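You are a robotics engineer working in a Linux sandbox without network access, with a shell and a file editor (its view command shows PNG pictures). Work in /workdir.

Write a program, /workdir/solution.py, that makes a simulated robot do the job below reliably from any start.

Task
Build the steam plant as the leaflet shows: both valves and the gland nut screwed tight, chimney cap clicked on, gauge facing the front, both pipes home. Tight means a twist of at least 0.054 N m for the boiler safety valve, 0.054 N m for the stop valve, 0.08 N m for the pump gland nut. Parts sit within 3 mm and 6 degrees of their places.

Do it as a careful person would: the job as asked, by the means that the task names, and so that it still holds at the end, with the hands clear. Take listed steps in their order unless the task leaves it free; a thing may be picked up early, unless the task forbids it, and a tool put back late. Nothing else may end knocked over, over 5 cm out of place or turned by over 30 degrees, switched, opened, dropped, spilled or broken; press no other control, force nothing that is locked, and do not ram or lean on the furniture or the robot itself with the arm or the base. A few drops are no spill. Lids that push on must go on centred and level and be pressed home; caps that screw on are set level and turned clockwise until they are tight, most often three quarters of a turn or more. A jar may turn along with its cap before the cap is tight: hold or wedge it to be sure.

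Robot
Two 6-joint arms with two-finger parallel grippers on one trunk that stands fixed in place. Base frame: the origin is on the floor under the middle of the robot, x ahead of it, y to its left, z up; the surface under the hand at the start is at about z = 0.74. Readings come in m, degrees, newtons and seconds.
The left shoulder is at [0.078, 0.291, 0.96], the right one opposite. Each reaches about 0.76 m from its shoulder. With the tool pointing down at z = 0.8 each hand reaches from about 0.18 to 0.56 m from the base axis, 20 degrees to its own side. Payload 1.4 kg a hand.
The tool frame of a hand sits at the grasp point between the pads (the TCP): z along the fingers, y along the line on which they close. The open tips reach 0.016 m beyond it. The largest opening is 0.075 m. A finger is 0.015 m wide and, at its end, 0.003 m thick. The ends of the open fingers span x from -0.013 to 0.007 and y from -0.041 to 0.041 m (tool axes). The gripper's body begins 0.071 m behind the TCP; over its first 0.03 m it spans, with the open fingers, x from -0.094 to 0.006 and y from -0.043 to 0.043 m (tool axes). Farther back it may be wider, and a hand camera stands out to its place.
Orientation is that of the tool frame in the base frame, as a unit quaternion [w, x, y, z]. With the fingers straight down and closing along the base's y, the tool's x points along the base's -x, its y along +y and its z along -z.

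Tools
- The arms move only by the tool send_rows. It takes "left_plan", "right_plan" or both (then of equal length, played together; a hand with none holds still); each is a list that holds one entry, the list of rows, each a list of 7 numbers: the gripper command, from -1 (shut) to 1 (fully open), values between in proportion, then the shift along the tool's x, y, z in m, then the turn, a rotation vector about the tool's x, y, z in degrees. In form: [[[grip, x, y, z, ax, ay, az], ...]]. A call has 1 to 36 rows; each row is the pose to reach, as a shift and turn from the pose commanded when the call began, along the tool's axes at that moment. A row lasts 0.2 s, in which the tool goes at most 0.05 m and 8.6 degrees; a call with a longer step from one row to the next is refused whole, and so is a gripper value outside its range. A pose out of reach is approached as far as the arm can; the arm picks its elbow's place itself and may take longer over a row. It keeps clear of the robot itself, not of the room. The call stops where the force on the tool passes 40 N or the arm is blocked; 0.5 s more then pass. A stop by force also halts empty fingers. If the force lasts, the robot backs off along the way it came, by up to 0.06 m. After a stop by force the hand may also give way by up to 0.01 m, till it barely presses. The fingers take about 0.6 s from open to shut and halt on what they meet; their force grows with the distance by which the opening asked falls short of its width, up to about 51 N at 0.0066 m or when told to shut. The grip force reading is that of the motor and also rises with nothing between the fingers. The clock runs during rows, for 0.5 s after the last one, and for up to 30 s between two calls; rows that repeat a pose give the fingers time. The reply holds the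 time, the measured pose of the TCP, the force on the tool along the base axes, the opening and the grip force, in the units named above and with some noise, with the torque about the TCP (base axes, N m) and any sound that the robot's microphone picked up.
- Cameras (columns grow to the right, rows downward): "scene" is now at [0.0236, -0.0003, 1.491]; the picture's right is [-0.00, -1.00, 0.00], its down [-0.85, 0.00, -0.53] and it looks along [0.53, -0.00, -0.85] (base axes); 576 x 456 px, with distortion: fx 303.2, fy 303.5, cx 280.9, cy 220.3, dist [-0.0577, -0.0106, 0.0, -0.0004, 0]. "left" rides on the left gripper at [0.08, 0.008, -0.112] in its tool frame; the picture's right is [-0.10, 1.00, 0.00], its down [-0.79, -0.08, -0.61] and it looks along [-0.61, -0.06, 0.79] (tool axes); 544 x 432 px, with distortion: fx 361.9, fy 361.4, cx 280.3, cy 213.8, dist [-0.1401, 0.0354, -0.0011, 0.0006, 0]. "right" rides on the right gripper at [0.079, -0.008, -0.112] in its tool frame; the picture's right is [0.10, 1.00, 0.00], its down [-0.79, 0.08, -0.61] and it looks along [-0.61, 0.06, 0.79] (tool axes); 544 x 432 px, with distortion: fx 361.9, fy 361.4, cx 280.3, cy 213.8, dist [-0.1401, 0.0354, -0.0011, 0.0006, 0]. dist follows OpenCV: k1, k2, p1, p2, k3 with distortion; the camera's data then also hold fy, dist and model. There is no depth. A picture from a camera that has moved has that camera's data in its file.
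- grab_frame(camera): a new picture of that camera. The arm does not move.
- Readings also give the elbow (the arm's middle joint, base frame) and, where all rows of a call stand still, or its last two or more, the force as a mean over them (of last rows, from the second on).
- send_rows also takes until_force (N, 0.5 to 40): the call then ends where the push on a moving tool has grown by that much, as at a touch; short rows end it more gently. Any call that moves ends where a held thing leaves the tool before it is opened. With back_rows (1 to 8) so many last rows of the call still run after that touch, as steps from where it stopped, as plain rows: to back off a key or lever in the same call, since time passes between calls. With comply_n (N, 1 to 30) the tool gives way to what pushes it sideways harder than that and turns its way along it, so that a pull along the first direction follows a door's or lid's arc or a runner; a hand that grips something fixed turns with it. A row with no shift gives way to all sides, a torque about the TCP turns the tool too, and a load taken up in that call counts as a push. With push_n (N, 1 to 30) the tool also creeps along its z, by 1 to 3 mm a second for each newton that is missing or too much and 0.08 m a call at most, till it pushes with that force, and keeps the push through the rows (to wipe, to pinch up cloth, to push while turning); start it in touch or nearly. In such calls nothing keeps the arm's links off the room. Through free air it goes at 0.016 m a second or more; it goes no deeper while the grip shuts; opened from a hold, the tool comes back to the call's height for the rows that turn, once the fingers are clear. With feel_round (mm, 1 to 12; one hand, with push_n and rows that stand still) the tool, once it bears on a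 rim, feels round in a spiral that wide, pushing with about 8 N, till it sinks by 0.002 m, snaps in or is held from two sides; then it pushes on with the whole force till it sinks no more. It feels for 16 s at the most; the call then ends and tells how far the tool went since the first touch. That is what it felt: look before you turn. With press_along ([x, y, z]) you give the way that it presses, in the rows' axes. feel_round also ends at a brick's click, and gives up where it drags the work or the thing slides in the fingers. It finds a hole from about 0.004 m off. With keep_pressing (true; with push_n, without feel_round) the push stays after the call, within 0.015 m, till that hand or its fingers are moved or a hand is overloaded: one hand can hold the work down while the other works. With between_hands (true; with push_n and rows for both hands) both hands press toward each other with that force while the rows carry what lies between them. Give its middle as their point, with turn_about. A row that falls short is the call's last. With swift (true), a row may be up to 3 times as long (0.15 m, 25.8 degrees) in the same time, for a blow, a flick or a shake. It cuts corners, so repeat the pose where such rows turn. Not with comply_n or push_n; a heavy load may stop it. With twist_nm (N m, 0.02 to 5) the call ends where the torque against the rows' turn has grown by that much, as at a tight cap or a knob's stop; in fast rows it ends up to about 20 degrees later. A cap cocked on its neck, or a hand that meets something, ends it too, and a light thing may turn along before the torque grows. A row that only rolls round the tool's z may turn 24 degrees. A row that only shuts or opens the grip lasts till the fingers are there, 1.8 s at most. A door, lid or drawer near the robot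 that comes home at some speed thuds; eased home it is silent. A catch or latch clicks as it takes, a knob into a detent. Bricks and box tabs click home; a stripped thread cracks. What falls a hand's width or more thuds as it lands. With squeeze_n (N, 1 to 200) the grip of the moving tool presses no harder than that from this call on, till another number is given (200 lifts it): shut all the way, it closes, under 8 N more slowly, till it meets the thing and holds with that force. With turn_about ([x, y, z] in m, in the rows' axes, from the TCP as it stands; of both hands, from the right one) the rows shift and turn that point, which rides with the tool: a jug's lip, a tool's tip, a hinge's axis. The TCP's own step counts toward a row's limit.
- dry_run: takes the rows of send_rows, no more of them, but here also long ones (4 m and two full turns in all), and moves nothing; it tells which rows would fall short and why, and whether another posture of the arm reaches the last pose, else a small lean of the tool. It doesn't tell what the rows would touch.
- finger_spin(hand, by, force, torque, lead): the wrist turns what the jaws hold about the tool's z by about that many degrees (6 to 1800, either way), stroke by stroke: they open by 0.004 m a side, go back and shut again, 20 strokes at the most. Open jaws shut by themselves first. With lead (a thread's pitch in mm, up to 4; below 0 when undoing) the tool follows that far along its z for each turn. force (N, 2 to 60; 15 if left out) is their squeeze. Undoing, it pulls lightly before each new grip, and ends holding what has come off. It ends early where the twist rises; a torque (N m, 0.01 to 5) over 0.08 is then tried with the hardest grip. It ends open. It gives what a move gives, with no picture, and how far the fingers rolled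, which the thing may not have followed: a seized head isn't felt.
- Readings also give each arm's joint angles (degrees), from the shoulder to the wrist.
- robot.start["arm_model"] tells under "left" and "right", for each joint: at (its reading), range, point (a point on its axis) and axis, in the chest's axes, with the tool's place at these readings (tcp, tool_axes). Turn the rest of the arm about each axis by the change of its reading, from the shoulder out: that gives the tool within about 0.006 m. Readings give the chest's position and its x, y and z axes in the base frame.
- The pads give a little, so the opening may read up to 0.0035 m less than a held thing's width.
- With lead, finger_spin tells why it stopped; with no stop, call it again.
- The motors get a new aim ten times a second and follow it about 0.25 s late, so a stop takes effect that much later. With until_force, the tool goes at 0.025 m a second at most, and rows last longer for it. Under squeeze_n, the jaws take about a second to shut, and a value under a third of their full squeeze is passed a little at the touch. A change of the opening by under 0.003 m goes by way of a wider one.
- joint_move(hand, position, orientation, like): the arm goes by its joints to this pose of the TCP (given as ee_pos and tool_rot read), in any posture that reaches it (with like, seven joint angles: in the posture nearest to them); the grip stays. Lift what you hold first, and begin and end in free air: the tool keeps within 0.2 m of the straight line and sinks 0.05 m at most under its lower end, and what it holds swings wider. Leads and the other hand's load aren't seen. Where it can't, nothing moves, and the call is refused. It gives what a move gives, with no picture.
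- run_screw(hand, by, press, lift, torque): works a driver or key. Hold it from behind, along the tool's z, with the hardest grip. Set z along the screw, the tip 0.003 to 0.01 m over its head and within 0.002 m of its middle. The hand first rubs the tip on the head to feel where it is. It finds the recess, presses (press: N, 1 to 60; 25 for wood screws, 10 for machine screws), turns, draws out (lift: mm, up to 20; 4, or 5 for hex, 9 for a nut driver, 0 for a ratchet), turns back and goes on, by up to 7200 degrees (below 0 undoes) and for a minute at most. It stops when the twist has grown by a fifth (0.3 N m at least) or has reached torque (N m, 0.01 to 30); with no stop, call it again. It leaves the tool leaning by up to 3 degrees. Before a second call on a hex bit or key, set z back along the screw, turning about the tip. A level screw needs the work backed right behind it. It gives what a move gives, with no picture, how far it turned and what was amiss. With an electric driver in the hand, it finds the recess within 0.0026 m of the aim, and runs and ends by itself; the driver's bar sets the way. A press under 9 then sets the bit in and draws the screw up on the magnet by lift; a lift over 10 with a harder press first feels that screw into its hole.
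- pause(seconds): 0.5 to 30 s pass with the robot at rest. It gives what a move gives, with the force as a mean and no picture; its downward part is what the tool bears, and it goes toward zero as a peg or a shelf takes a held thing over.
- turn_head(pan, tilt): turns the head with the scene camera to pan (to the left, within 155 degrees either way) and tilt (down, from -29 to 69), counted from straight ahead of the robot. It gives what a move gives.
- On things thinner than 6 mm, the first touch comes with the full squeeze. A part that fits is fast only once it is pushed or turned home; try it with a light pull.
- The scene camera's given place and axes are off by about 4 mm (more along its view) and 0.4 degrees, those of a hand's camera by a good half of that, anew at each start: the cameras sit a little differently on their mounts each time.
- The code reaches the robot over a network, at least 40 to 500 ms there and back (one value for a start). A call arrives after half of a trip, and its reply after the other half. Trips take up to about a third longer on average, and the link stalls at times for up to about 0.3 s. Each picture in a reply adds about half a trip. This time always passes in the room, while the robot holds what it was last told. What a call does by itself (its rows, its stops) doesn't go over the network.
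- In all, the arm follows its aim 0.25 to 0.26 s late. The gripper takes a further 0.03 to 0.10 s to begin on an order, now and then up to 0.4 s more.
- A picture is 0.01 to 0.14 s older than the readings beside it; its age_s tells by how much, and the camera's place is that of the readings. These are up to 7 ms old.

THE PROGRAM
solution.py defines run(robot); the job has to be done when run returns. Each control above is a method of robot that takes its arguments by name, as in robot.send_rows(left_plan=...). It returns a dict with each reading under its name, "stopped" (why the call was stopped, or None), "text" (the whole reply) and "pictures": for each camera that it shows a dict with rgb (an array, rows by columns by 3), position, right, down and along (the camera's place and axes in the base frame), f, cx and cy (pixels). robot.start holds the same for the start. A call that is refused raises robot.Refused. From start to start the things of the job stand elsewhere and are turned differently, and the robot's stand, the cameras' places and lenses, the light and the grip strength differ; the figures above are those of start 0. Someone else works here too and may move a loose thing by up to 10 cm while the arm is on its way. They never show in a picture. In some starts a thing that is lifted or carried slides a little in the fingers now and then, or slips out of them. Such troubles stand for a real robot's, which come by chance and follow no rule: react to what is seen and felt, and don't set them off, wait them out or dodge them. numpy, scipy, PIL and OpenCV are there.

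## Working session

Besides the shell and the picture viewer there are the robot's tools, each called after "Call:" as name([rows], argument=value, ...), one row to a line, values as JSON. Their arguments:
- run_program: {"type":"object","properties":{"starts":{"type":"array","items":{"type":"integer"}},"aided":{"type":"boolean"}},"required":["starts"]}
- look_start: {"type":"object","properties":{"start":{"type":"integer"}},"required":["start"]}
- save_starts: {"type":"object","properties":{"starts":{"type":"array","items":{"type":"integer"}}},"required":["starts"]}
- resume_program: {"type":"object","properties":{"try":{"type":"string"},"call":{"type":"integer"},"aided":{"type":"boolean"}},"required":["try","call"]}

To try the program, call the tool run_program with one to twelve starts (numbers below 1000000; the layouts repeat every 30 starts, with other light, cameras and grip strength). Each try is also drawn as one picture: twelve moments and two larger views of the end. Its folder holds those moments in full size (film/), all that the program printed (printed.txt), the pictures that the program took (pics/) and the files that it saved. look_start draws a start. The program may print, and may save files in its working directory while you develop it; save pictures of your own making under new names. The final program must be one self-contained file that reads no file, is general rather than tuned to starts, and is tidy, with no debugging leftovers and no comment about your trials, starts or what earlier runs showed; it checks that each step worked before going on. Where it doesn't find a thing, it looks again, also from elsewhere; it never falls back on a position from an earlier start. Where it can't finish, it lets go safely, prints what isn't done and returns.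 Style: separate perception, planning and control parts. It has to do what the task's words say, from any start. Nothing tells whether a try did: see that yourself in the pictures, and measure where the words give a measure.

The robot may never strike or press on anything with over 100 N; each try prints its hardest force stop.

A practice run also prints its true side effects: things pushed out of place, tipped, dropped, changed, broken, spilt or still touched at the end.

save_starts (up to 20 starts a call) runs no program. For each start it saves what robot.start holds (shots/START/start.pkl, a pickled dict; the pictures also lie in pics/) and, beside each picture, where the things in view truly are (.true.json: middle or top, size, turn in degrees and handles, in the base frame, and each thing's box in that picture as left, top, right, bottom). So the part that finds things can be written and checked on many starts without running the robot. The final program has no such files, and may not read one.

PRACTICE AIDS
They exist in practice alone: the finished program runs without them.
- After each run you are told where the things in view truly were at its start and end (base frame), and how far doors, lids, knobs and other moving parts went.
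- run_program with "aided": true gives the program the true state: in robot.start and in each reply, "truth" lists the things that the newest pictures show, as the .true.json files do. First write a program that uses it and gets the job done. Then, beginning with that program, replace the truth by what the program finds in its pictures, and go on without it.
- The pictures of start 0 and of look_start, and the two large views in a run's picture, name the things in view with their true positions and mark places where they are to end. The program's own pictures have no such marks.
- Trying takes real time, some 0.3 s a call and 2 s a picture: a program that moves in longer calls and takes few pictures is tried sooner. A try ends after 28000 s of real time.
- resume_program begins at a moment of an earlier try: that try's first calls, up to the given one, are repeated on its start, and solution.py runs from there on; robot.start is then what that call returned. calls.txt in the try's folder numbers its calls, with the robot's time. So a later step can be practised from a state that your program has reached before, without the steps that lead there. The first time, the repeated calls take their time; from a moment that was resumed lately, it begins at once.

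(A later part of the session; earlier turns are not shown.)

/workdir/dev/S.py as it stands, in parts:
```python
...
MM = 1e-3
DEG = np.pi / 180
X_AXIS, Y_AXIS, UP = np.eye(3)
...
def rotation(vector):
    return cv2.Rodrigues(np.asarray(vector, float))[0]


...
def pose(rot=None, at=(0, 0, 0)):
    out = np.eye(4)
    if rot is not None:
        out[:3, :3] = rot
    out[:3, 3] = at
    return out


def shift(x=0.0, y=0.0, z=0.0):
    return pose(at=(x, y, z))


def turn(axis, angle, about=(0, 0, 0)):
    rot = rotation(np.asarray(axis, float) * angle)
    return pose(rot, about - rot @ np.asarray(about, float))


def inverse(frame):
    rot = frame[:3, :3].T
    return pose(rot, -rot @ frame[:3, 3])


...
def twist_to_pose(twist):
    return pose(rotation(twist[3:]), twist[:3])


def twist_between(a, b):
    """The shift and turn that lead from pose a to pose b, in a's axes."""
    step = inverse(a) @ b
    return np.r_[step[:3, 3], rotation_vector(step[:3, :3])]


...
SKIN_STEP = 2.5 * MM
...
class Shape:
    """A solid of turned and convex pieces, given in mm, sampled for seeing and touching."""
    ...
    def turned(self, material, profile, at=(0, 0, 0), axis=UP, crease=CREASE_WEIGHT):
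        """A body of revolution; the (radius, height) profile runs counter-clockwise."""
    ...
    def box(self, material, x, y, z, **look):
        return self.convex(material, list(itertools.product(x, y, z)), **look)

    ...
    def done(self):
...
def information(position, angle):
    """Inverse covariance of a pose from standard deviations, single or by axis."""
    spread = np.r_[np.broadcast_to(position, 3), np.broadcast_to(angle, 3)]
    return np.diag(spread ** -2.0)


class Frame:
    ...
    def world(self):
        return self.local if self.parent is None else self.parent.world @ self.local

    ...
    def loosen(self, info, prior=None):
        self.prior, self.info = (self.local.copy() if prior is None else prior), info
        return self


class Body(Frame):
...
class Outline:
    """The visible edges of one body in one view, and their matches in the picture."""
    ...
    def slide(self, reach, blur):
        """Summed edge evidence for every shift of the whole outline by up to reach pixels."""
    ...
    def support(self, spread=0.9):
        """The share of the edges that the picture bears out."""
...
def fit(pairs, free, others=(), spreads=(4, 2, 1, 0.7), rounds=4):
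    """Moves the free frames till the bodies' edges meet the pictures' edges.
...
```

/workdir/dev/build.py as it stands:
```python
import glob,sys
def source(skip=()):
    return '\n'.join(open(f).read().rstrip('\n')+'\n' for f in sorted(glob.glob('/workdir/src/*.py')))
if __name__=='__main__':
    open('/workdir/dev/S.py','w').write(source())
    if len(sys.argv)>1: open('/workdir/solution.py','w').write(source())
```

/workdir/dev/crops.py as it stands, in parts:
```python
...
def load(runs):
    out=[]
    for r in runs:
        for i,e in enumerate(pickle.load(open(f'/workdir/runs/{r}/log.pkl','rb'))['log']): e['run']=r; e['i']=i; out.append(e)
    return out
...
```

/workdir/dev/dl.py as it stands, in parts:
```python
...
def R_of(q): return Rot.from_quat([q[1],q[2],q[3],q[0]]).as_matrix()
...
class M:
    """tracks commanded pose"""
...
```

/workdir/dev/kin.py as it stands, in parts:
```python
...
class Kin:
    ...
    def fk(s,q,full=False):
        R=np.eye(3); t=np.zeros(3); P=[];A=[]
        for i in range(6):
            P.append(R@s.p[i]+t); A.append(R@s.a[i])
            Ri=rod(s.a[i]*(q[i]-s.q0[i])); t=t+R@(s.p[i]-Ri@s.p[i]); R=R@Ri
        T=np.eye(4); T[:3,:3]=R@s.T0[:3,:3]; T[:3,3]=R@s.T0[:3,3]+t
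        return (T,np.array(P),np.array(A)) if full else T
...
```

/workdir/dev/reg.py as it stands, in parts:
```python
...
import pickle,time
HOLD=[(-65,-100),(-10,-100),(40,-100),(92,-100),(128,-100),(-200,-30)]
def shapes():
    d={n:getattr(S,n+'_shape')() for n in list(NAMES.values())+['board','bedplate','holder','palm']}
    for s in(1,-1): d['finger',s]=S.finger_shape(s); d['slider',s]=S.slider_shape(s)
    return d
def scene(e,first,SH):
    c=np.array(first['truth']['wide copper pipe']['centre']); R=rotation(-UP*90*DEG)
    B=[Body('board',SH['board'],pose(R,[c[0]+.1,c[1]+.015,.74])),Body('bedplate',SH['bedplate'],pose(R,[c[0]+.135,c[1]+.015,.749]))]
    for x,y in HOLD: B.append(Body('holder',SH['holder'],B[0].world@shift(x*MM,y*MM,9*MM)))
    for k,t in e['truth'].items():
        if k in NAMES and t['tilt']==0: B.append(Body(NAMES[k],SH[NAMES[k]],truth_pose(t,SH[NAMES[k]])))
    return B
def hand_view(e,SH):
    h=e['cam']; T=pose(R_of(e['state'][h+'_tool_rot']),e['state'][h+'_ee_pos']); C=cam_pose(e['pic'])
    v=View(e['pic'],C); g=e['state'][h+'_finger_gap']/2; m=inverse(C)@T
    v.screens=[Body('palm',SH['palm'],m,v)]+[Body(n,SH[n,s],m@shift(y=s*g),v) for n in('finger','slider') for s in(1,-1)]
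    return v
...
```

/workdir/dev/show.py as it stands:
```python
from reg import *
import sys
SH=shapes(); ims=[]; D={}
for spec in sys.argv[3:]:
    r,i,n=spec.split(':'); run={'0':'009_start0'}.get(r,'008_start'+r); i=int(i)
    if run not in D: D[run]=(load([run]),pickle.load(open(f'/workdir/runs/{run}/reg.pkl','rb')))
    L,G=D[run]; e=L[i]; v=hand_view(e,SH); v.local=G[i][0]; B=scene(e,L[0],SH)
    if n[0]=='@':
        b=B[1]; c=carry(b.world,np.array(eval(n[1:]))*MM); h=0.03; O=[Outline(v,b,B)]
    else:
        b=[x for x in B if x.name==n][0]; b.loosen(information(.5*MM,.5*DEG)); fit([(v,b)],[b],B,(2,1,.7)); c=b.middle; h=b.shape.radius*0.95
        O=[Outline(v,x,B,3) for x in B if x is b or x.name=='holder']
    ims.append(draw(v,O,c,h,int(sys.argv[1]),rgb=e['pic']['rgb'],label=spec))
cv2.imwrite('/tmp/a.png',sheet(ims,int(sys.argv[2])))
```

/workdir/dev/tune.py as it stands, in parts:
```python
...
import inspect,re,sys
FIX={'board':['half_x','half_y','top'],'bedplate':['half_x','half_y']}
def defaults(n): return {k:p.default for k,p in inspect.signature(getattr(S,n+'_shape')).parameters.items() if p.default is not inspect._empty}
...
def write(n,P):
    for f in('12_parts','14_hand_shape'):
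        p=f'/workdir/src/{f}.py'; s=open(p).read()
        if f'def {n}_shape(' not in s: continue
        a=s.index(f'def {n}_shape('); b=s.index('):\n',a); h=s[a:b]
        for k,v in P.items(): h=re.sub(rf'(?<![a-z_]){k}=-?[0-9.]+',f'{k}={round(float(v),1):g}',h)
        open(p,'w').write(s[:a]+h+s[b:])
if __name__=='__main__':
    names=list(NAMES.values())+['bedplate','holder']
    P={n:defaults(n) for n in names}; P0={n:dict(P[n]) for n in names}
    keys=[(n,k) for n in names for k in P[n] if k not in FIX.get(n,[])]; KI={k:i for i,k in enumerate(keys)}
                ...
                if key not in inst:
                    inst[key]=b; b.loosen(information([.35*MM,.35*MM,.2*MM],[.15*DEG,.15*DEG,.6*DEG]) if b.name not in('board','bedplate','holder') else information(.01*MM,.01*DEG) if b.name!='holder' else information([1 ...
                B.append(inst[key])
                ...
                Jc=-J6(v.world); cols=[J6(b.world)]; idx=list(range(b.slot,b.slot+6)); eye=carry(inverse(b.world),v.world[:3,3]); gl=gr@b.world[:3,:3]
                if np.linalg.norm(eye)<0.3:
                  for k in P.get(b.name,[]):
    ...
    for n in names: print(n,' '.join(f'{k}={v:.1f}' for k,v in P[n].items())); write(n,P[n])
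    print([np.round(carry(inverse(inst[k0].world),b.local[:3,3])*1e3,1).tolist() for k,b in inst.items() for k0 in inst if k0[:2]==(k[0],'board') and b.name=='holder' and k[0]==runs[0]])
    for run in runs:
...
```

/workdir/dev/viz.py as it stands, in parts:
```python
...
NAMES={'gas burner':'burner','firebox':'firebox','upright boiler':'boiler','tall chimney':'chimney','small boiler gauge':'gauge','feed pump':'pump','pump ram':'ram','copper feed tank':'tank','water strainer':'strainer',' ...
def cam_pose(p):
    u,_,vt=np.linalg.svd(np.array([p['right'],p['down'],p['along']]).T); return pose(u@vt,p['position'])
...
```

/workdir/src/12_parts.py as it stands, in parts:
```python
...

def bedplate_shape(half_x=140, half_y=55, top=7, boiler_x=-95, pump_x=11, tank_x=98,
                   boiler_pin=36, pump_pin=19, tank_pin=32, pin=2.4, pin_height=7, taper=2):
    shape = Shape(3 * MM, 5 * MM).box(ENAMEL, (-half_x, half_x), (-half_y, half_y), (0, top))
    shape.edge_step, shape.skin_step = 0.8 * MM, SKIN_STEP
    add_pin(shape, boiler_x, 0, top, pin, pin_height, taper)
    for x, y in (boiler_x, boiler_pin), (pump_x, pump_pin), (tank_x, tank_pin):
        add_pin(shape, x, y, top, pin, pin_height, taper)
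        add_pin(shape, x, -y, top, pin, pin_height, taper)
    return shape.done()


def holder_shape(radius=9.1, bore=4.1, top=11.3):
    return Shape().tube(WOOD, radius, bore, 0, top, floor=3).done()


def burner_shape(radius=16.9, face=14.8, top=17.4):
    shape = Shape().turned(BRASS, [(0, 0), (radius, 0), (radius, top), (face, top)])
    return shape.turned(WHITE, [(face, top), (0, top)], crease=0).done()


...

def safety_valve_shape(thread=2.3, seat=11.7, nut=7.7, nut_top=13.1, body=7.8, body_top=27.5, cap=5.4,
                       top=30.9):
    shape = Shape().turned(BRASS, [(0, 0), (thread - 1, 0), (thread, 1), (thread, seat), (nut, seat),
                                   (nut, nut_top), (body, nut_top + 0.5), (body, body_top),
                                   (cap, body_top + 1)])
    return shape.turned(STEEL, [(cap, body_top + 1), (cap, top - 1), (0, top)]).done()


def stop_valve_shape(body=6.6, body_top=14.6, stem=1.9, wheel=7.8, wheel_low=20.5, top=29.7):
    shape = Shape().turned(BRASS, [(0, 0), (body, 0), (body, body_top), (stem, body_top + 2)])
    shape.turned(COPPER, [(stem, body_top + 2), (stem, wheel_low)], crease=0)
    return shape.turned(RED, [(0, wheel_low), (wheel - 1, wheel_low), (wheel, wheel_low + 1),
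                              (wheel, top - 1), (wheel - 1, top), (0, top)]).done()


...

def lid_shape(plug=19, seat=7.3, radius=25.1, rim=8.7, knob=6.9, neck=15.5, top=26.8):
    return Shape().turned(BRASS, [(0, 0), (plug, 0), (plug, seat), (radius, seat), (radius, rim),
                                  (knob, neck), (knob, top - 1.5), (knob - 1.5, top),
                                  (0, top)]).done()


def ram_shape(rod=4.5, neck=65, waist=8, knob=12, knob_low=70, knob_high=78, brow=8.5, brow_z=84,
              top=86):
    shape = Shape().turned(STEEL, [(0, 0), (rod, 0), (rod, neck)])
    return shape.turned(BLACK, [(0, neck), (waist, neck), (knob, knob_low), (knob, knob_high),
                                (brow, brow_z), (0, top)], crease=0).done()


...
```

View /tmp/a.png

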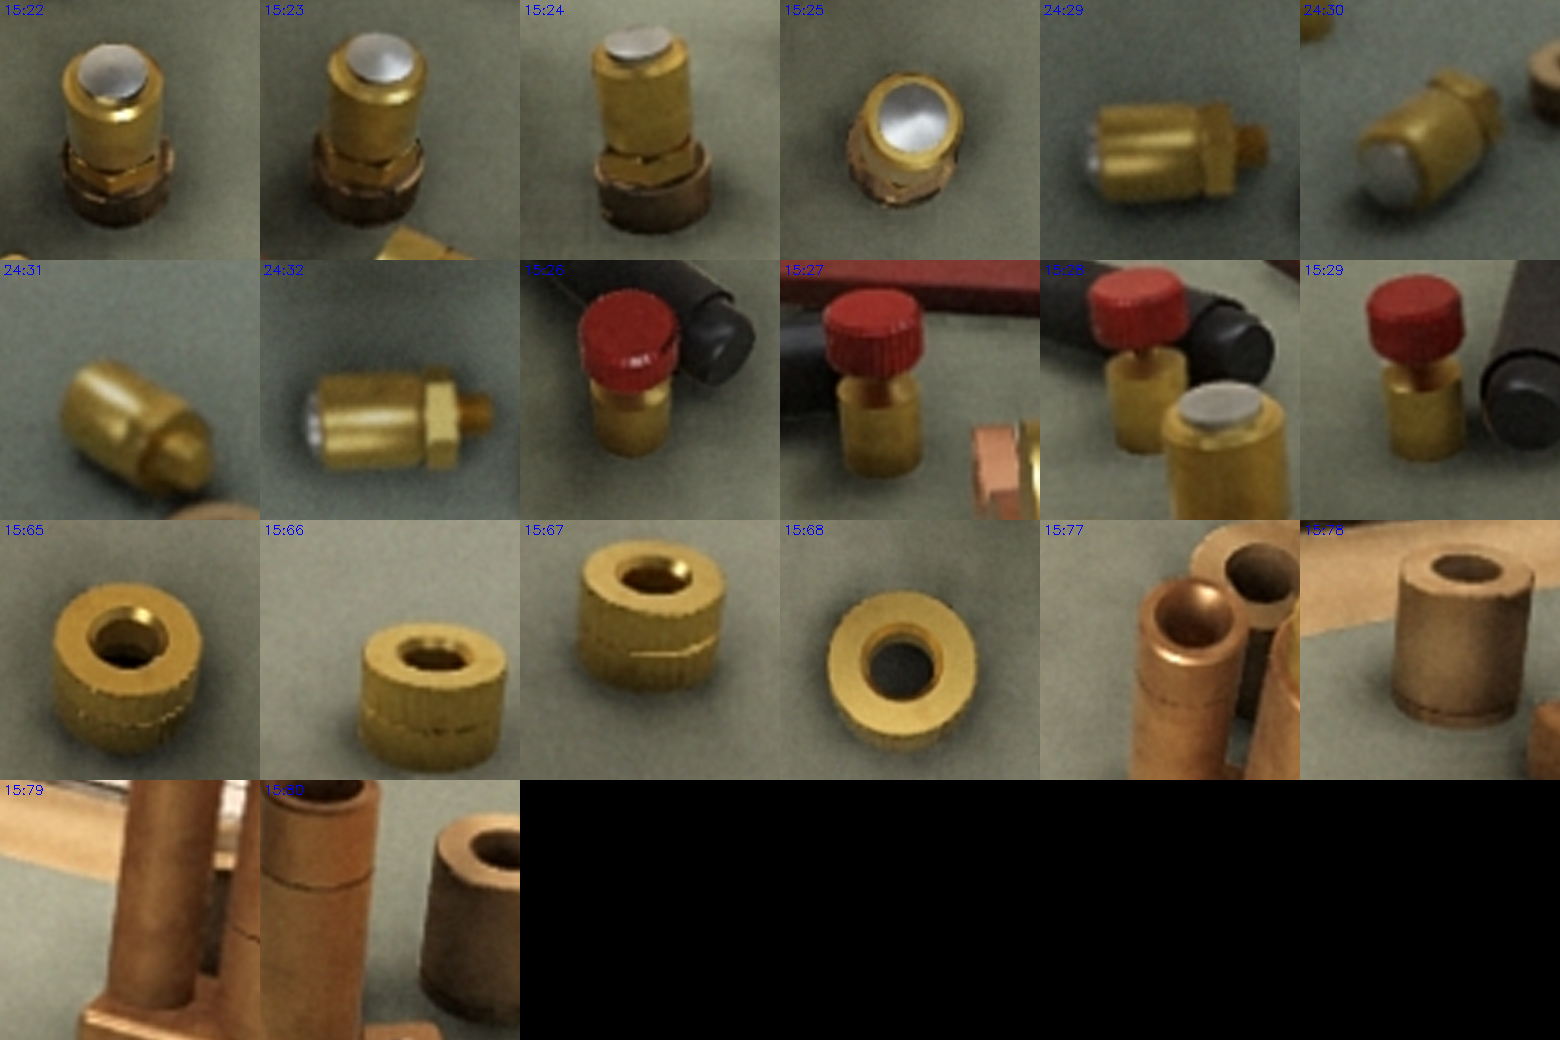

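View /tmp/b.png

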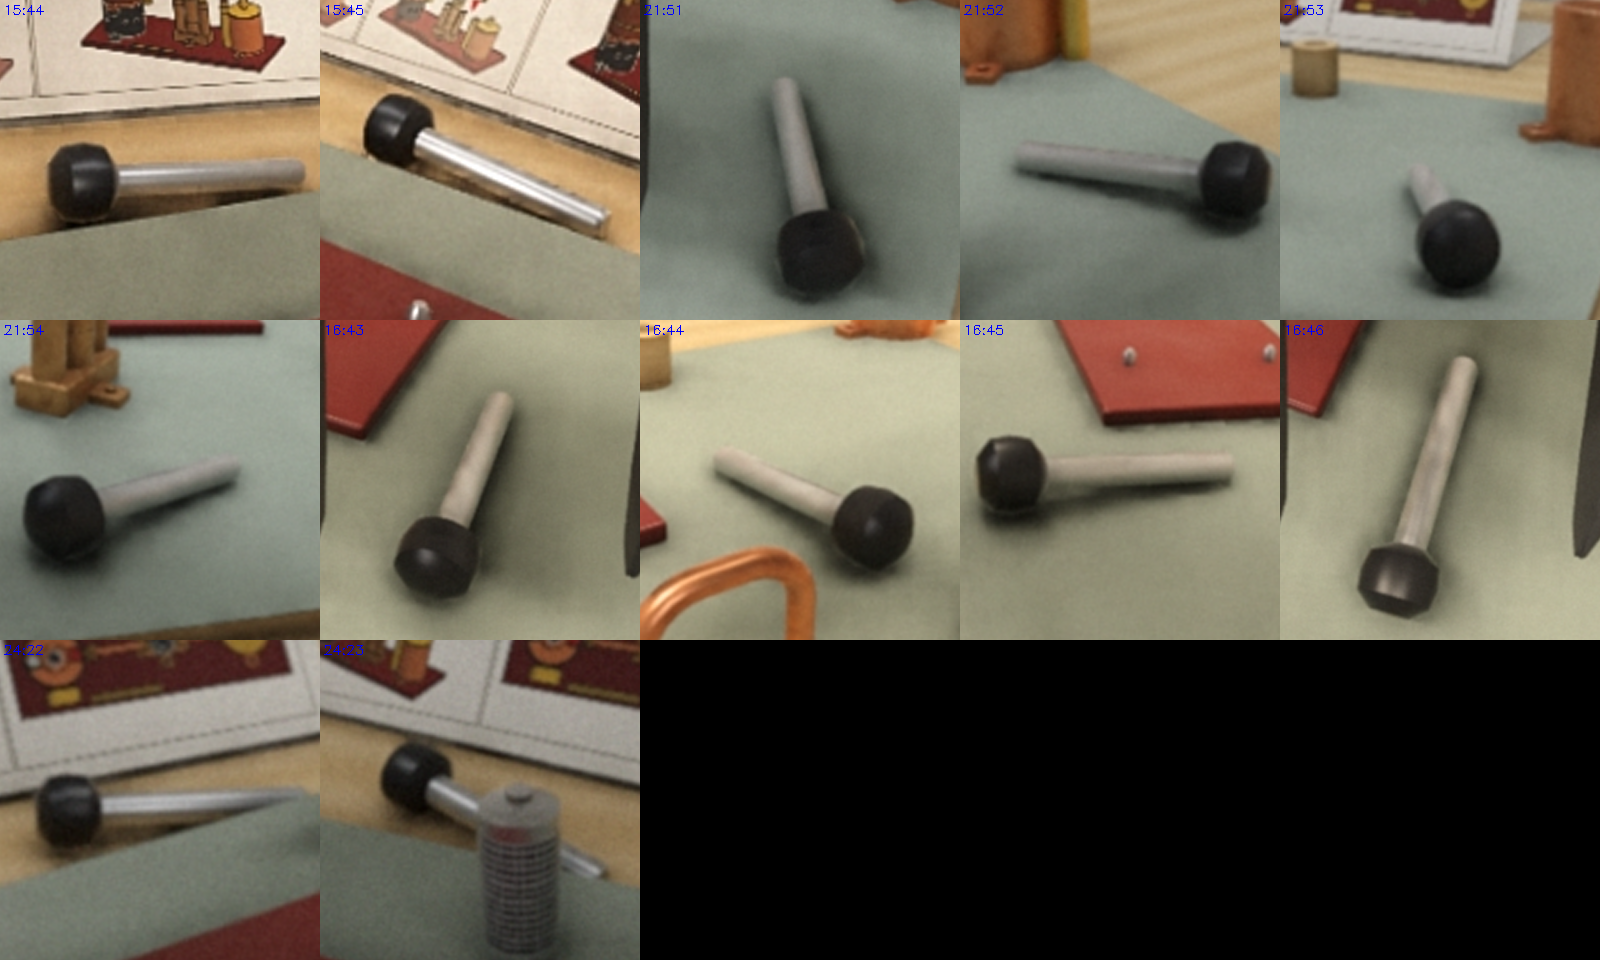

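```bash
cd /workdir/dev; python3 - <<'E'
p='/workdir/src/12_parts.py'; s=open(p).read()
s=s.replace("half_x=140, half_y=55, top=7,","half_x=138, half_y=51.5, top=8,").replace("pin=2.4, pin_height=7, taper=2):","pin=2.2, pin_height=6.5, taper=2,\n                   label_left=-70, label_right=2, label_front=-48, label_back=-41):")
s=s.replace("    shape.edge_step, shape.skin_step = 0.8 * MM, SKIN_STEP\n","    shape.edge_step = 1.5 * MM\n    shape.box(BRASS, (label_left, label_right), (label_front, label_back), (top, top + 0.2))\n    shape.edge_step, shape.skin_step = 0.8 * MM, SKIN_STEP\n")
s=s.replace("def burner_shape",'''def cup_shape(radius=10.5, bore=5.5, top=22):
    return holder_shape(radius, bore, top)


def burner_shape''')
a=s.index('def safety_valve_shape'); b=s.index('def stop_valve_shape')
s=s[:a]+'''def safety_valve_shape(thread=3.6, seat=7, nut=8, nut_top=11, body=7.8, body_top=27.5, cap=5.4,
                       top=30.9):
    shape = Shape().turned(BRASS, [(0, 0), (thread - 0.6, 0), (thread, 0.6), (thread, seat),
                                   (nut, seat), (nut, nut_top), (body - 1.5, nut_top + 0.1),
                                   (body, nut_top + 2), (body, body_top), (cap, body_top + 1)],
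                           crease=0.3)
    return shape.turned(STEEL, [(cap, body_top + 1), (cap, top - 1), (0, top)]).done()


'''+s[b:]
s=s.replace("stem=1.9, wheel=7.8","stem=2.2, wheel=7.8").replace("(body, body_top), (stem, body_top + 2)])","(body, body_top), (stem, body_top + 0.5)])").replace("[(stem, body_top + 2), (stem, wheel_low)]","[(stem, body_top + 0.5), (stem, wheel_low)]")
s=s.replace("def lid_shape(plug=19,","def lid_shape(plug=21.5,")
s=s.replace("def ram_shape(rod=4.5, neck=65, waist=8, knob=12, knob_low=70, knob_high=78, brow=8.5, brow_z=84,","def ram_shape(rod=4.5, neck=66, waist=8, knob=12, knob_low=71, knob_high=80, brow=8.5, brow_z=85,")
open(p,'w').write(s)
p='reg.py'; s=open(p).read()
s=s.replace("HOLD=[(-65,-100),(-10,-100),(40,-100),(92,-100),(128,-100),(-200,-30)]","HOLD=[(-65,-100),(-9,-100),(39,-100),(93,-100),(127,-100),(-200,-30)]\nimport json\nLY=json.load(open('/workdir/dev/lying.json')) if os.path.exists('/workdir/dev/lying.json') else {}")
s=s.replace("'holder','palm']","'holder','palm','cup']")
s=s.replace("    for k,t in e['truth'].items():\n","    B.append(Body('cup',SH['cup'],B[0].world@shift(180*MM,100*MM,9*MM)))\n    for k,t in e['truth'].items():\n        if k in NAMES and str(t['centre']) in LY: B.append(Body(NAMES[k],SH[NAMES[k]],np.array(LY[str(t['centre'])])))\n")
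open(p,'w').write(s)
p='tune.py'; s=open(p).read()
s=s.replace("FIX={'board':['half_x','half_y','top'],'bedplate':['half_x','half_y']}","FIX={'board':['top'],'lid':['plug']}").replace("+['bedplate','holder']\n","+['bedplate','holder','board','cup']\n")
s=s.replace("if b.name not in('board','bedplate','holder') else information(.01*MM,.01*DEG) if b.name!='holder' else information([1*MM,1*MM,.05*MM],.01*DEG))","if b.name not in('board','bedplate','holder','cup') else information([.5*MM,.5*MM,.01*MM],.01*DEG) if b.name[0]=='b' else information([2*MM,2*MM,.05*MM],.01*DEG))\n                    if b.local[2,2]<.99: b.loosen(information(.4*MM,2*DEG))\n                    pass")
s=s.replace("b.name=='holder' and k[0]==runs[0]","b.name in('holder','cup','bedplate') and k[0]==runs[0]")
s=s.replace("if np.linalg.norm(eye)<0.3:","if np.linalg.norm(eye)<0.3 or b.name=='board':")
open(p,'w').write(s)
E
python3 build.py
cat > lying.py <<'E'
from reg import *
SH=shapes(); out={}
for run in ['008_start15','008_start21','008_start16','008_start24']:
    L=load([run]); G=pickle.load(open(f'/workdir/runs/{run}/reg.pkl','rb'))
    for k in ('pump ram','boiler safety valve','water strainer'):
        E=[e for e in L if e['tag']==k and e['i'] in G]; t=E[0]['truth'][k]
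        if t['tilt']<45: continue
        V=[]
        for e in E: v=hand_view(e,SH); v.local=G[e['i']][0]; V.append(v)
        sh=SH[NAMES[k]]; best=[]
        for a in range(0,360,6):
            R=rotation(UP*a*DEG)@rotation(Y_AXIS*t['tilt']*DEG); b=Body(k,sh,pose(R,t['centre']-R@sh.middle))
            best.append((sum(Outline(v,b).slide(2,2.).max() for v in V),a,b))
        _,a,b=max(best,key=lambda x:x[0]); b.loosen(information(2*MM,4*DEG)); O,_=fit([(v,b) for v in V],[b])
        print(run,k,a,t['yaw'],t['tilt'],(b.middle-t['centre'])*1e3,[round(o.support(),2) for o in O.values()])
        b.local[:3,3]+=t['centre']-b.middle; out[str(t['centre'])]=b.local.tolist()
json.dump(out,open('lying.json','w'))
E
python3 lying.py; python3 - <<'E'
from reg import *
SH=shapes()
for run in ['008_start15','008_start21','008_start16','008_start24']:
    L=load([run]); G=pickle.load(open(f'/workdir/runs/{run}/reg.pkl','rb'))
    E=[e for e in L if e['tag']=='cup' and e['i'] in G]; V=[]
    for e in E: v=hand_view(e,SH); v.local=G[e['i']][0]; V.append(v)
    B=scene(e,L[0],SH); b=[x for x in B if x.name=='cup'][0]; T0=b.local.copy(); r=[]
    for x in range(-30,31,3):
        for y in range(-30,31,3):
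            b.local=T0@shift(x*MM,y*MM); r.append((sum(Outline(v,b,B).slide(1,2.).max() for v in V),x,y))
    print(sorted(r)[-2:])
E
```

```text
008_start15 pump ram 84 -177.0 85 [0.1  0.34 0.02] [0.55, 0.64]
008_start21 pump ram 210 -61.0 85 [ 0.4  -0.34 -0.76] [0.49, 0.38, 0.42, 0.47]
008_start21 water strainer 180 -91.0 90 [1.02 0.37 0.07] [0.64, 0.01, 0.7]
008_start16 pump ram 186 -83.0 85 [-0.25 -0.75 -0.49] [0.42, 0.45, 0.41, 0.56]
008_start24 pump ram 72 6.0 85 [-0.7   0.86  0.69] [0.42, 0.48]
008_start24 boiler safety valve 90 179.0 90 [-0.54 -0.64 -0.09] [0.52, 0.69, 0.81, 0.66]
[(np.float32(53.823765), 6, 18), (np.float32(54.196472), 12, 15)]
[(np.float32(66.36872), 3, 18), (np.float32(67.16982), 6, 18)]
[(np.float32(75.97324), 15, 18), (np.float32(76.092865), 12, 15)]
[(np.float32(77.4664), 15, 15), (np.float32(79.066086), 12, 15)]
```

```bash
cd /workdir/dev; sed -i 's/shift(180\*MM,100\*MM,9\*MM)/shift(190*MM,115*MM,9*MM)/' reg.py; python3 show.py 300 6 21:43:cup 21:44:cup 15:78:cup 24:75:cup 24:76:cup 16:75:cup 21:51:ram 21:52:ram 16:45:ram 24:29:safety_valve 24:32:safety_valve 15:24:safety_valve
```

```text
(no output)
```

View /tmp/a.png

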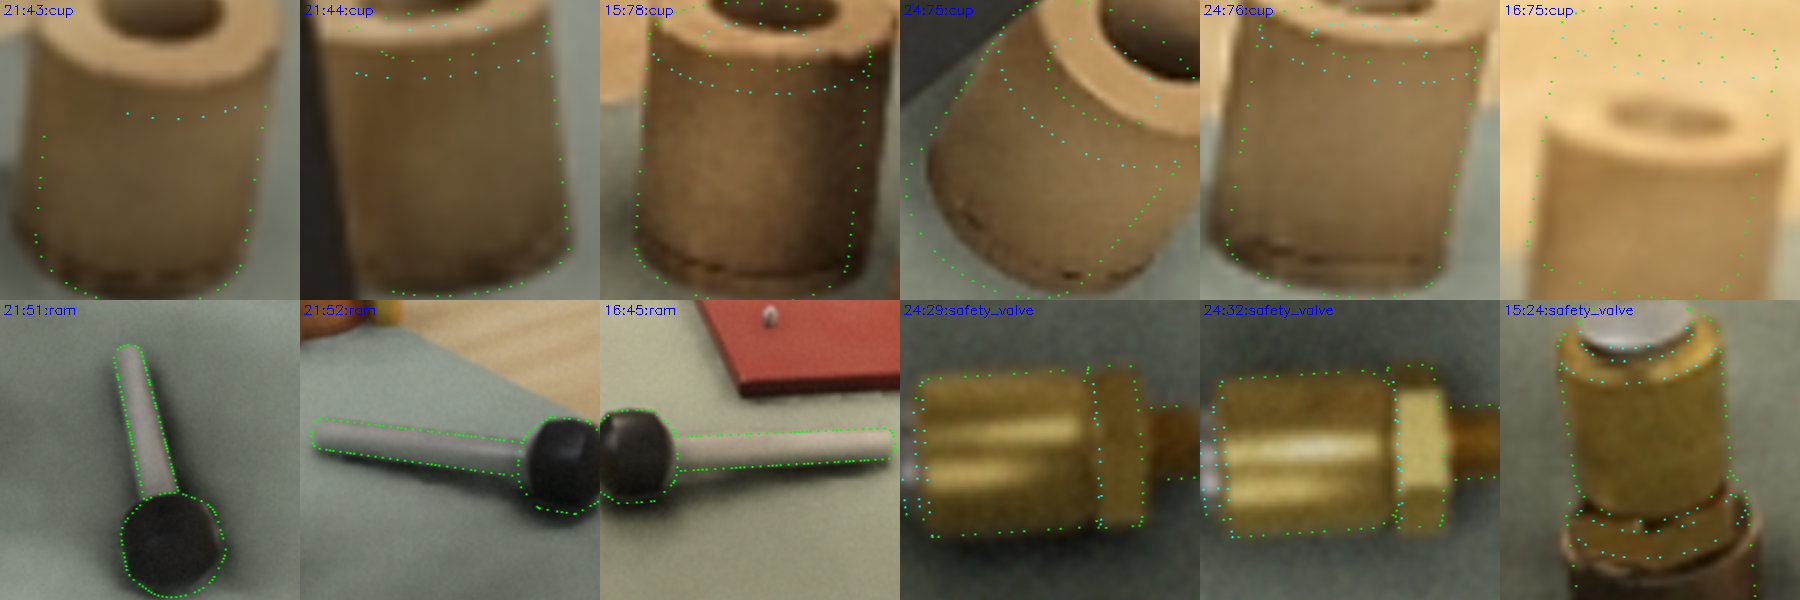

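```bash
cd /workdir/dev; sed -i 's/def cup_shape(radius=10.5, bore=5.5, top=22)/def cup_shape(radius=11.3, bore=5.8, top=25)/' ../src/12_parts.py; python3 build.py; (python3 reg.py 008_start15 008_start21 & python3 reg.py 008_start16 008_start24 009_start0; wait); time python3 tune.py "(3,2,1.5,1,1)" 008_start15 008_start21 008_start16 008_start24 009_start0; python3 build.py
```

```text
008_start15 76 [0.68 0.71 0.74 0.77 0.79]
008_start21 75 [0.68 0.74 0.76 0.78 0.81]
008_start16 77 [0.66 0.7  0.74 0.76 0.81]
008_start24 78 [0.62 0.67 0.69 0.75 0.82]
009_start0 25 [0.76 0.77 0.77 0.78 0.78]
303 924
3 0.5425793555166313 2.4950950409098516 []
2 0.5837687216284598 1.0031602693673107 []
1.5 0.6382056479392197 0.6325579631682939 []
1 0.6988832721388748 0.7789914998045684 []
1 0.7051738168443755 0.5960562238708847 []
burner radius=16.9 face=14.8 top=17.2
firebox radius=28.2 bore=24.9 top=44.8 hole=36.0 reach=42.6 lug=4.8 half_width=6.8 pin=2.4 pin_height=7.2
boiler radius=28.1 foot=5.3 band_a=20.5 band_b=62.6 band=4.4 rim=82.0 shoulder=86.8 crown=87.6 hole=35.9 reach=42.7 lug=4.3 half_width=7.1 spigot=6.0 spigot_top=99.8 bush_x=-19.4 bush=7.3 bush_top=96.4 stud_x=19.6 stud=2.9 stud_top=97.4 boss=6.9 boss_top=90.8 cup=6.6 cup_bore=4.9 pipe_x=37.9 pipe_low=0.1 pipe_top=16.1 gauge_y=-36.8 gauge_low=59.8 gauge_top=77.1
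chimney radius=9.1 shoulder=66.4 spigot=7.3 top=74.5
gauge tip=4.0 seat=10.7 nut=5.8 nut_top=18.2 stem=2.3 centre=39.4 case=14.8 bezel=15.9 dial=13.8 front=7.0 back=6.5
pump half_x=26.4 half_y=11.4 base=13.3 hole=19.1 reach=25.8 lug=4.5 half_width=6.9 barrel=9.4 barrel_top=65.8 neck=7.8 neck_bore=5.8 top=72.4 column=6.7 column_x=20.0 column_top=61.4 column_bore=4.7
ram rod=4.8 neck=67.0 waist=6.9 knob=11.1 knob_low=70.3 knob_high=81.0 brow=7.6 brow_z=84.3 top=86.7
tank radius=24.8 bore=22.6 top=57.7 hole=32.1 reach=38.7 lug=4.9 half_width=6.8 column=6.7 column_x=-32.9 column_low=0.0 column_top=61.6 column_bore=4.5
strainer radius=9.0 foot=6.1 head=33.9 shoulder=39.8 knob=3.0 neck=41.8 top=42.0
lid plug=21.5 seat=7.3 radius=25.2 rim=8.5 knob=6.9 neck=15.6 top=26.6
wide_pipe half_span=24.1 top=59.7 bend=11.8 radius=2.9 nut=5.9 nut_top=17.3
narrow_pipe half_span=17.0 top=47.6 bend=11.8 radius=2.9 nut=5.8 nut_top=17.3
safety_valve thread=3.5 seat=6.3 nut=7.8 nut_top=10.9 body=7.8 body_top=27.3 cap=5.4 top=30.7
stop_valve body=6.6 body_top=14.6 stem=3.5 wheel=7.8 wheel_low=20.6 top=29.9
cap skirt=10.5 flare=9.5 brim=13.9 brim_low=11.0 brim_high=11.7 crown=11.6 bore=7.7 top=15.9
nut radius=11.7 bore=6.4 top=15.8
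bedplate half_x=137.6 half_y=51.3 top=7.2 boiler_x=-95.2 pump_x=11.1 tank_x=98.3 boiler_pin=36.1 pump_pin=19.0 tank_pin=32.1 pin=2.3 pin_height=7.7 taper=2.8 label_left=-70.1 label_right=0.1 label_front=-47.3 label_back=-40.2
holder radius=9.1 bore=4.1 top=11.3
board half_x=360.1 half_y=149.7 top=9.0
cup radius=11.9 bore=6.1 top=25.7
[[0.3, 35.5, 9.0], [-64.4, -99.2, 9.1], [-8.7, -99.8, 9.0], [39.4, -99.9, 9.0], [93.4, -99.8, 9.0], [127.5, -99.8, 9.0], [-200.1, -30.7, 8.9], [190.6, 115.4, 9.0]]
real	1m41.676s
user	1m35.358s
sys	0m0.773s
```

```bash
cd /workdir/dev; python3 - <<'E'
import pickle,numpy as np
from kin import *
np.set_printoptions(precision=4,suppress=True,linewidth=200)
for s in (0,5):
    st=pickle.load(open(f'/workdir/shots/{s}/start.pkl','rb'))
    if s==0: print(st['arm_model']['left']); print(st.keys())
    for h in ('left','right'):
        k=Kin(st,h); T,P,A=k.fk(np.radians([0,0,90,90,90,0]),True); print(h); print(np.c_[P,A]); print(T[:3]); print(np.degrees(k.lim).T)
E
```

```text
{'at': [27.32, 9.67, 0.0, 87.1, 83.05, 89.76, 27.3], 'range': [[-148.0, 173.0], [-88.0, 118.0], [0.0, 0.0], [2.0, 175.0], [-88.0, 88.0], [2.0, 178.0], [-118.0, 118.0]], 'point': [[0.06, 0.3, -0.0409], [0.0778, 0.2908, 0.0], [0.0778, 0.2908, 0.0], [0.1172, 0.2704, 0.2602], [0.3396, 0.1555, 0.2909], [0.3749, 0.1373, 0.217], [0.3399, 0.1553, 0.1816]], 'axis': [[0.0, 0.0, -1.0], [0.4589, 0.8885, 0.0], [0.0, 0.0, 0.0], [0.4589, 0.8885, 0.0], [0.4589, 0.8885, 0.0], [0.8885, -0.4589, 0.0029], [-0.0006, 0.0051, 1.0]], 'slides': [False, False, False, False, False, False, False], 'tcp': [0.2959, 0.1546, 0.0506], 'tool_axes': [[-1.0, 0.0003, -0.0006], [0.0003, 1.0, -0.0051], [0.0006, -0.0051, -1.0]]}
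dict_keys(['stopped', 'text', 't', 'left_ee_pos', 'left_tool_rot', 'left_contact_force', 'left_torque', 'left_finger_gap', 'left_grip_force', 'left_joint angles', 'left_elbow', 'right_ee_pos', 'right_tool_rot', 'right_contact_force', 'right_torque', 'right_finger_gap', 'right_grip_force', 'right_joint angles', 'right_elbow', 'chest position', 'chest axes', 'head pan, tilt', 'pictures', 'arm_model'])
left
[[ 0.0598  0.2999  0.9191  0.      0.     -1.    ]
 [ 0.0798  0.2999  0.96   -0.0005  1.      0.    ]
 [ 0.0798  0.2999  1.224  -0.0005  1.     -0.    ]
 [ 0.3248  0.3     1.284  -0.0005  1.      0.    ]
 [ 0.3643  0.3     1.2099  1.      0.0005 -0.0002]
 [ 0.3248  0.3001  1.1747  0.0003  0.0001  1.    ]]
[[-1.     -0.0005 -0.0003  0.2807]
 [-0.0005  1.     -0.0001  0.3   ]
 [ 0.0003 -0.0001 -1.      1.0437]]
[[-148.  -88.    2.  -88.    2. -118.]
 [ 173.  118.  175.   88.  178.  118.]]
right
[[ 0.06   -0.3001  0.9191  0.      0.      1.    ]
 [ 0.0801 -0.3     0.96   -0.0003  1.      0.    ]
 [ 0.08   -0.3     1.2239 -0.0003  1.      0.    ]
 [ 0.325  -0.2999  1.284  -0.0003  1.      0.    ]
 [ 0.3645 -0.2999  1.21   -1.     -0.0003 -0.0001]
 [ 0.325  -0.3     1.1747  0.0001 -0.     -1.    ]]
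[[-1.     -0.0003  0.0001  0.2811]
 [-0.0003  1.     -0.     -0.3   ]
 [-0.0001 -0.     -1.      1.0437]]
[[-148.  -88.    2.  -88.    2. -118.]
 [ 173.  118.  175.   88.  178.  118.]]
left
[[ 0.06    0.2999  0.919   0.      0.     -1.    ]
 [ 0.08    0.2999  0.9599  0.      1.      0.    ]
 [ 0.08    0.2999  1.2239  0.      1.     -0.    ]
 [ 0.325   0.2998  1.2839  0.      1.     -0.    ]
 [ 0.3645  0.2999  1.2099  1.      0.     -0.0001]
 [ 0.325   0.2999  1.1746 -0.     -0.0001  1.    ]]
[[-1.     -0.     -0.      0.281 ]
 [-0.      1.      0.0001  0.2999]
 [ 0.      0.0001 -1.      1.0436]]
[[-148.  -88.    2.  -88.    2. -118.]
 [ 173.  118.  175.   88.  178.  118.]]
right
[[ 0.06   -0.3001  0.919   0.      0.      1.    ]
 [ 0.08   -0.3     0.9599 -0.0001  1.      0.    ]
 [ 0.08   -0.3     1.2239 -0.0001  1.     -0.    ]
 [ 0.325  -0.3     1.2839 -0.0001  1.     -0.    ]
 [ 0.3645 -0.3001  1.2098 -1.     -0.0001  0.0001]
 [ 0.325  -0.3001  1.1746 -0.0001  0.     -1.    ]]
[[-1.     -0.0001 -0.0001  0.281 ]
 [-0.0001  1.     -0.     -0.3001]
 [ 0.0001 -0.     -1.      1.0436]]
[[-148.  -88.    2.  -88.    2. -118.]
 [ 173.  118.  175.   88.  178.  118.]]
```

```bash
cd /workdir/dev; cat > calib.py <<'E'
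from reg import *
from dl import R_of
from scipy.optimize import least_squares
def canon(q,h):
    q=np.radians(q); s=1 if h=='left' else -1
    return np.array([-s*q[0],q[1],q[3]-np.pi/2,q[4]-np.pi/2,s*(q[5]-np.pi/2),s*q[6]])
def fk(a,h,full=False):
    T=shift(.06,.3 if h=='left' else -.3,.96); F=[]
    for ax,x,l in zip((UP,Y_AXIS,Y_AXIS,Y_AXIS,X_AXIS,UP),a,((.02,0,0),(0,0,.264),(.245,0,.06),(0,0,-.074),(0,0,0),(-.044,0,-.1663))):
        F.append((T[:3,3].copy(),T[:3,:3]@ax)); T=T@turn(ax,x)@pose(at=l)
    T=T@np.diag([-1,1,-1,1.])
    return (T,F) if full else T
def data(run,h):
    L=load([run]); G=pickle.load(open(f'/workdir/runs/{run}/reg.pkl','rb')); out=[]
    for i,g in G.items():
        e=L[i]
        if e['cam']!=h or g[2]<.6: continue
        a=canon(e['state'][h+'_joint angles'],h); out.append((a,cam_pose(e['pic']),g[0],g[1],pose(R_of(e['state'][h+'_tool_rot']),e['state'][h+'_ee_pos'])))
    return out
if __name__=='__main__':
  for run in ['008_start15','008_start21','008_start16','008_start24']:
    for h in('left','right'):
        D=data(run,h)
        e=np.array([twist_between(fk(d[0],h),d[4]) for d in D]); M=[inverse(fk(d[0],h))@d[1] for d in D]
        m=np.array([twist_between(M[0],x) for x in M]); 
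        print(run,h,len(D),'fk-read',e[:,:3].mean(0)*1e3,e[:,:3].std(0)*1e3,'mount sd',m[:,:3].std(0)*1e3,m[:,3:].std(0)/DEG)
        M0=M[0]@twist_to_pose(np.median(m,0))
        e=np.array([twist_between(d[1],d[2]) for d in D]); print('   raw',e[:,:3].mean(0)*1e3,e[:,:3].std(0)*1e3,e[:,3:].mean(0)/DEG,e[:,3:].std(0)/DEG)
        # per view joint error
        E=[]
        for d in D:
            r=least_squares(lambda x: twist_between(fk(d[0]+x,h)@M0,d[2])*[1,1,1,.2,.2,.2],np.zeros(6)); E.append(r.x/DEG)
        E=np.array(E); print('   joint',np.median(E,0),E.std(0))
        if run=='008_start21': print(np.c_[np.array([d[0] for d in D])/DEG,E][:26].round(1))
E
python3 calib.py
```

```text
008_start15 left 34 fk-read [-0.01  0.01  0.05] [0.27 0.27 0.22] mount sd [0.39 0.4  0.34] [0.05 0.06 0.06]
   raw [10.95  0.43 -0.04] [1.42 1.48 1.3 ] [ 0.71 -3.57  4.77] [0.33 0.48 0.67]
   joint [-0.34  0.75 -0.95  1.25  0.2  -5.59] [0.29 0.77 1.53 0.88 0.18 0.32]
008_start15 right 40 fk-read [0.02 0.04 0.02] [0.22 0.25 0.23] mount sd [0.43 0.52 0.65] [0.04 0.04 0.05]
   raw [ 1.88 -1.13  3.2 ] [2.2  4.47 1.63] [-0.66 -0.24 -3.14] [2.01 0.77 0.71]
   joint [ 1.64 -0.03  0.68 -1.62 -3.18  0.74] [0.31 0.92 1.55 1.   0.43 0.28]
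008_start21 left 45 fk-read [-0.   -0.02 -0.  ] [0.26 0.2  0.2 ] mount sd [0.39 0.35 0.39] [0.05 0.05 0.07]
   raw [1.16 0.09 5.28] [2.54 3.42 2.23] [ 1.13 -0.   -1.6 ] [1.21 0.7  1.06]
   joint [ 0.8   2.32 -2.54  2.02 -1.56  0.49] [0.66 1.1  2.41 1.36 0.24 0.69]
[[ 12.8  57.7 -29.8 -27.9  -0.1  -0.7   0.3   3.4  -5.3   3.6  -1.3   1. ]
 [ 24.3  42.4  -3.7 -46.3 -20.2 -65.2  -0.2   2.1  -2.9   2.2  -1.7   1.6]
 [ 14.   19.2  39.5 -88.3  -1.1  -1.4   0.4   2.5  -2.7   2.   -1.4   0.8]
 [  0.9  39.4   1.9 -51.3  19.7  64.4   1.2   2.4  -3.3   2.8  -1.8   0. ]
 [ 24.3  67.4 -49.9 -17.2   0.2  -0.1   0.4   6.5 -11.6   6.9  -1.5   1.1]
 [ 33.4  47.8 -13.9 -43.8 -19.5 -62.8  -0.3   2.4  -3.4   2.4  -1.7   1.8]
 [ 24.9  25.   29.1 -83.4  -0.7  -1.3   0.3   2.3  -2.9   2.4  -1.5   1.1]
 [ 14.9  44.9  -8.9 -46.5  19.3  61.8   0.8   2.8  -4.3   3.6  -1.6   0.6]
 [ 24.2  38.9  -1.  -68.3  -0.7  -1.    0.2   2.8  -4.3   3.5  -1.5   0.9]
 [  2.8  68.6 -64.6  -8.4  -0.3  -0.6   0.5   6.5 -11.6   6.4  -1.3   0.8]
 [ 12.2  53.4 -26.4 -35.2 -19.5 -63.    0.1   2.8  -3.5   3.   -1.6   1.3]
 [  3.3  25.2  23.6 -78.4  -0.7  -1.1   0.8   2.4  -2.7   2.1  -1.6   0.5]
 [ -7.3  48.1 -19.4 -39.2  19.5  62.4   1.3   2.9  -4.2   3.4  -1.7   0.1]
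 [-18.9  28.9  18.7 -46.9   0.3  -0.3   1.3   2.1  -1.9   1.5  -1.3   0. ]
 [ -6.5  18.6  34.2 -61.1 -20.3 -66.4   0.5   1.8  -1.3   1.2  -1.5   0.8]
 [-17.7  -1.8  62.8 -90.4  -1.2  -1.7   1.9   2.9  -1.5   0.4  -2.1  -0.5]
 [-31.8  16.5  36.8 -62.2  20.   65.8   2.3   1.7  -1.    0.8  -1.6  -1.1]
 [-19.2  55.5 -19.8 -11.2   0.4  -0.1   1.    2.   -2.4   1.7  -0.8   0.6]
 [-30.5  35.1   7.7 -42.    0.4  -0.3   1.3   1.9  -1.6   1.5  -1.2  -0.1]
 [-18.   22.9  25.7 -57.  -19.9 -66.3   0.7   1.6  -1.2   1.4  -1.5   0.5]
 [-29.3   2.1  56.9 -89.   -1.2  -1.6   1.9   2.4  -1.3   0.8  -2.1  -0.6]
 [-43.3  20.5  28.7 -58.3  19.9  65.8   2.2   1.5  -0.6   0.9  -1.7  -1.1]
 [  3.4  38.7   4.2 -43.6   0.6  -0.4   0.8   2.3  -2.7   1.9  -1.3   0.7]
 [ 15.3  27.8  22.3 -58.7 -19.8 -65.5  -0.1   1.9  -2.2   1.8  -1.6   1.5]
 [  4.5   6.1  56.2 -92.   -0.7  -1.4   0.9   2.9  -2.3   1.2  -1.7   0.4]
 [ -8.9  25.3  25.5 -60.   20.   65.2   1.6   2.   -2.1   1.8  -1.7  -0.4]]
008_start21 right 26 fk-read [ 0.1  -0.04  0.03] [0.31 0.22 0.22] mount sd [0.47 0.37 0.5 ] [0.05 0.05 0.06]
   raw [ 8.88 -4.67  1.76] [3.62 4.11 3.42] [-2.61 -1.84  1.2 ] [1.84 1.3  2.25]
   joint [ 0.74 -2.6   4.41 -5.88 -0.49 -2.98] [0.57 2.18 3.76 2.41 0.33 0.53]
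[[ 28.6  45.3 -13.6 -31.6   0.2   0.8   0.8  -3.1   6.1  -6.8  -0.3  -3. ]
 [ 40.4  31.6  10.2 -50.5 -19.7 -64.8   0.9  -2.    4.2  -5.5  -0.6  -3.2]
 [ 27.4   9.6  45.3 -84.6   0.5   1.3   1.1  -2.4   3.1  -4.5  -0.9  -2.9]
 [ 16.6  33.    7.2 -49.   20.   65.7   0.7  -3.1   5.2  -6.3  -0.7  -3. ]
 [ 15.5  40.6   0.9 -41.3   0.1   0.6   0.   -2.9   5.7  -6.7  -0.1  -2.6]
 [ 30.   27.5  22.3 -57.8 -19.9 -67.2   0.5  -2.4   4.3  -5.7  -0.3  -2.8]
 [ 14.3   5.8  57.3 -92.9   0.9   1.4   0.5  -2.8   3.2  -4.6  -0.4  -2.4]
 [  1.5  28.7  20.2 -56.8  20.3  67.7   0.1  -2.9   4.6  -5.8  -0.2  -2.4]
 [  7.7  68.4 -63.3  -5.    0.3   1.   -0.2 -11.8  18.3 -15.6   0.   -2.4]
 [  7.7  30.8  18.3 -79.2   0.3   0.6  -0.1  -2.5   4.5  -5.9  -0.   -2.1]
 [ -0.5  53.7 -26.9 -37.   19.5  62.   -0.   -4.4   8.3  -7.9  -0.1  -2.2]
 [ 50.   34.2  11.3 -45.5   0.1   1.    1.7  -1.4   3.6  -5.7  -0.6  -3.8]
 [ 32.6  24.9  25.4 -57.2  20.8  71.7   1.5  -2.3   4.1  -6.1  -1.   -3.8]
 [ 14.6  16.5  39.1 -55.6   0.2   1.1   0.6  -2.9   4.2  -5.4  -0.2  -3. ]
 [ 35.1   5.4  53.5 -65.  -20.7 -73.2   1.1  -2.6   3.3  -4.1  -0.4  -3.6]
 [ -5.5   7.2  51.  -64.   21.2  74.7  -0.3  -3.2   3.7  -4.6  -0.   -1.8]
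 [ 43.6  51.2 -18.7 -33.    0.2   0.7   1.2  -2.3   5.6  -6.8  -0.6  -3.5]
 [ 52.9  35.6   8.4 -54.1 -19.3 -62.5   1.3  -1.2   3.4  -5.2  -0.8  -3.4]
 [ 42.7  18.6  39.6 -88.2   0.4   0.7   1.7  -1.4   2.8  -4.8  -1.4  -3.2]
 [ 33.8  36.2   6.6 -52.5  19.7  63.1   1.3  -2.4   4.8  -6.5  -1.   -3.5]
 [ 34.3  34.8   9.  -44.2   0.3   1.    0.9  -2.1   4.5  -6.   -0.5  -3.3]
 [ 49.8  24.1  28.1 -59.9 -20.3 -68.3   1.3  -1.4   3.2  -5.   -0.6  -3.6]
 [ 19.7  25.6  25.  -58.6  20.5  69.    1.   -2.7   4.5  -6.   -0.7  -3.1]
 [ 33.3  63.8 -43.2 -31.  -19.5 -61.8   0.5  -5.1  10.9  -9.3  -0.5  -2.7]
 [ 23.9  36.8  11.7 -77.8   0.5   0.5   0.6  -2.2   4.3  -5.8  -0.5  -2.5]
 [ 15.5  70.4 -54.3 -24.9  19.4  62.4   0.5  -8.   16.2 -11.9  -0.5  -2.7]]
008_start16 left 33 fk-read [0.05 0.05 0.04] [0.25 0.21 0.25] mount sd [0.59 0.32 0.37] [0.06 0.03 0.04]
   raw [ 2.85 -2.54 -0.07] [2.26 3.19 1.77] [-1.39 -0.63 -0.97] [1.53 0.83 1.02]
   joint [ 1.07 -1.3   1.87 -2.12 -2.23 -0.61] [0.34 0.38 0.85 0.77 0.56 0.4 ]
008_start16 right 39 fk-read [ 0.03 -0.02  0.04] [0.24 0.22 0.22] mount sd [0.97 0.32 0.5 ] [0.05 0.05 0.06]
   raw [-0.67 -3.99 -2.19] [2.54 4.05 2.95] [-0.98 -0.55 -1.78] [1.5  0.75 0.88]
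   joint [ 0.59 -1.66  2.65 -2.63 -1.93  0.57] [0.68 1.44 3.05 1.69 0.45 0.76]
008_start24 left 42 fk-read [-0.04 -0.06 -0.02] [0.25 0.23 0.18] mount sd [0.63 0.24 0.32] [0.04 0.04 0.04]
   raw [-4.19  2.64  1.96] [0.96 1.43 1.14] [-0.09  1.72 -0.25] [0.92 0.49 0.41]
   joint [-0.61 -0.13 -0.28 -0.06  1.58  1.81] [0.44 0.49 0.57 0.49 0.41 0.42]
008_start24 right 31 fk-read [-0.01  0.05  0.03] [0.33 0.25 0.22] mount sd [1.07 0.35 0.55] [0.04 0.04 0.05]
   raw [2.29 0.01 2.24] [2.37 1.55 2.41] [ 0.43 -0.97  0.55] [0.62 0.57 0.68]
   joint [ 0.03  0.96 -0.66  0.74 -0.84 -1.05] [0.46 0.64 1.09 0.76 0.44 0.51]
```

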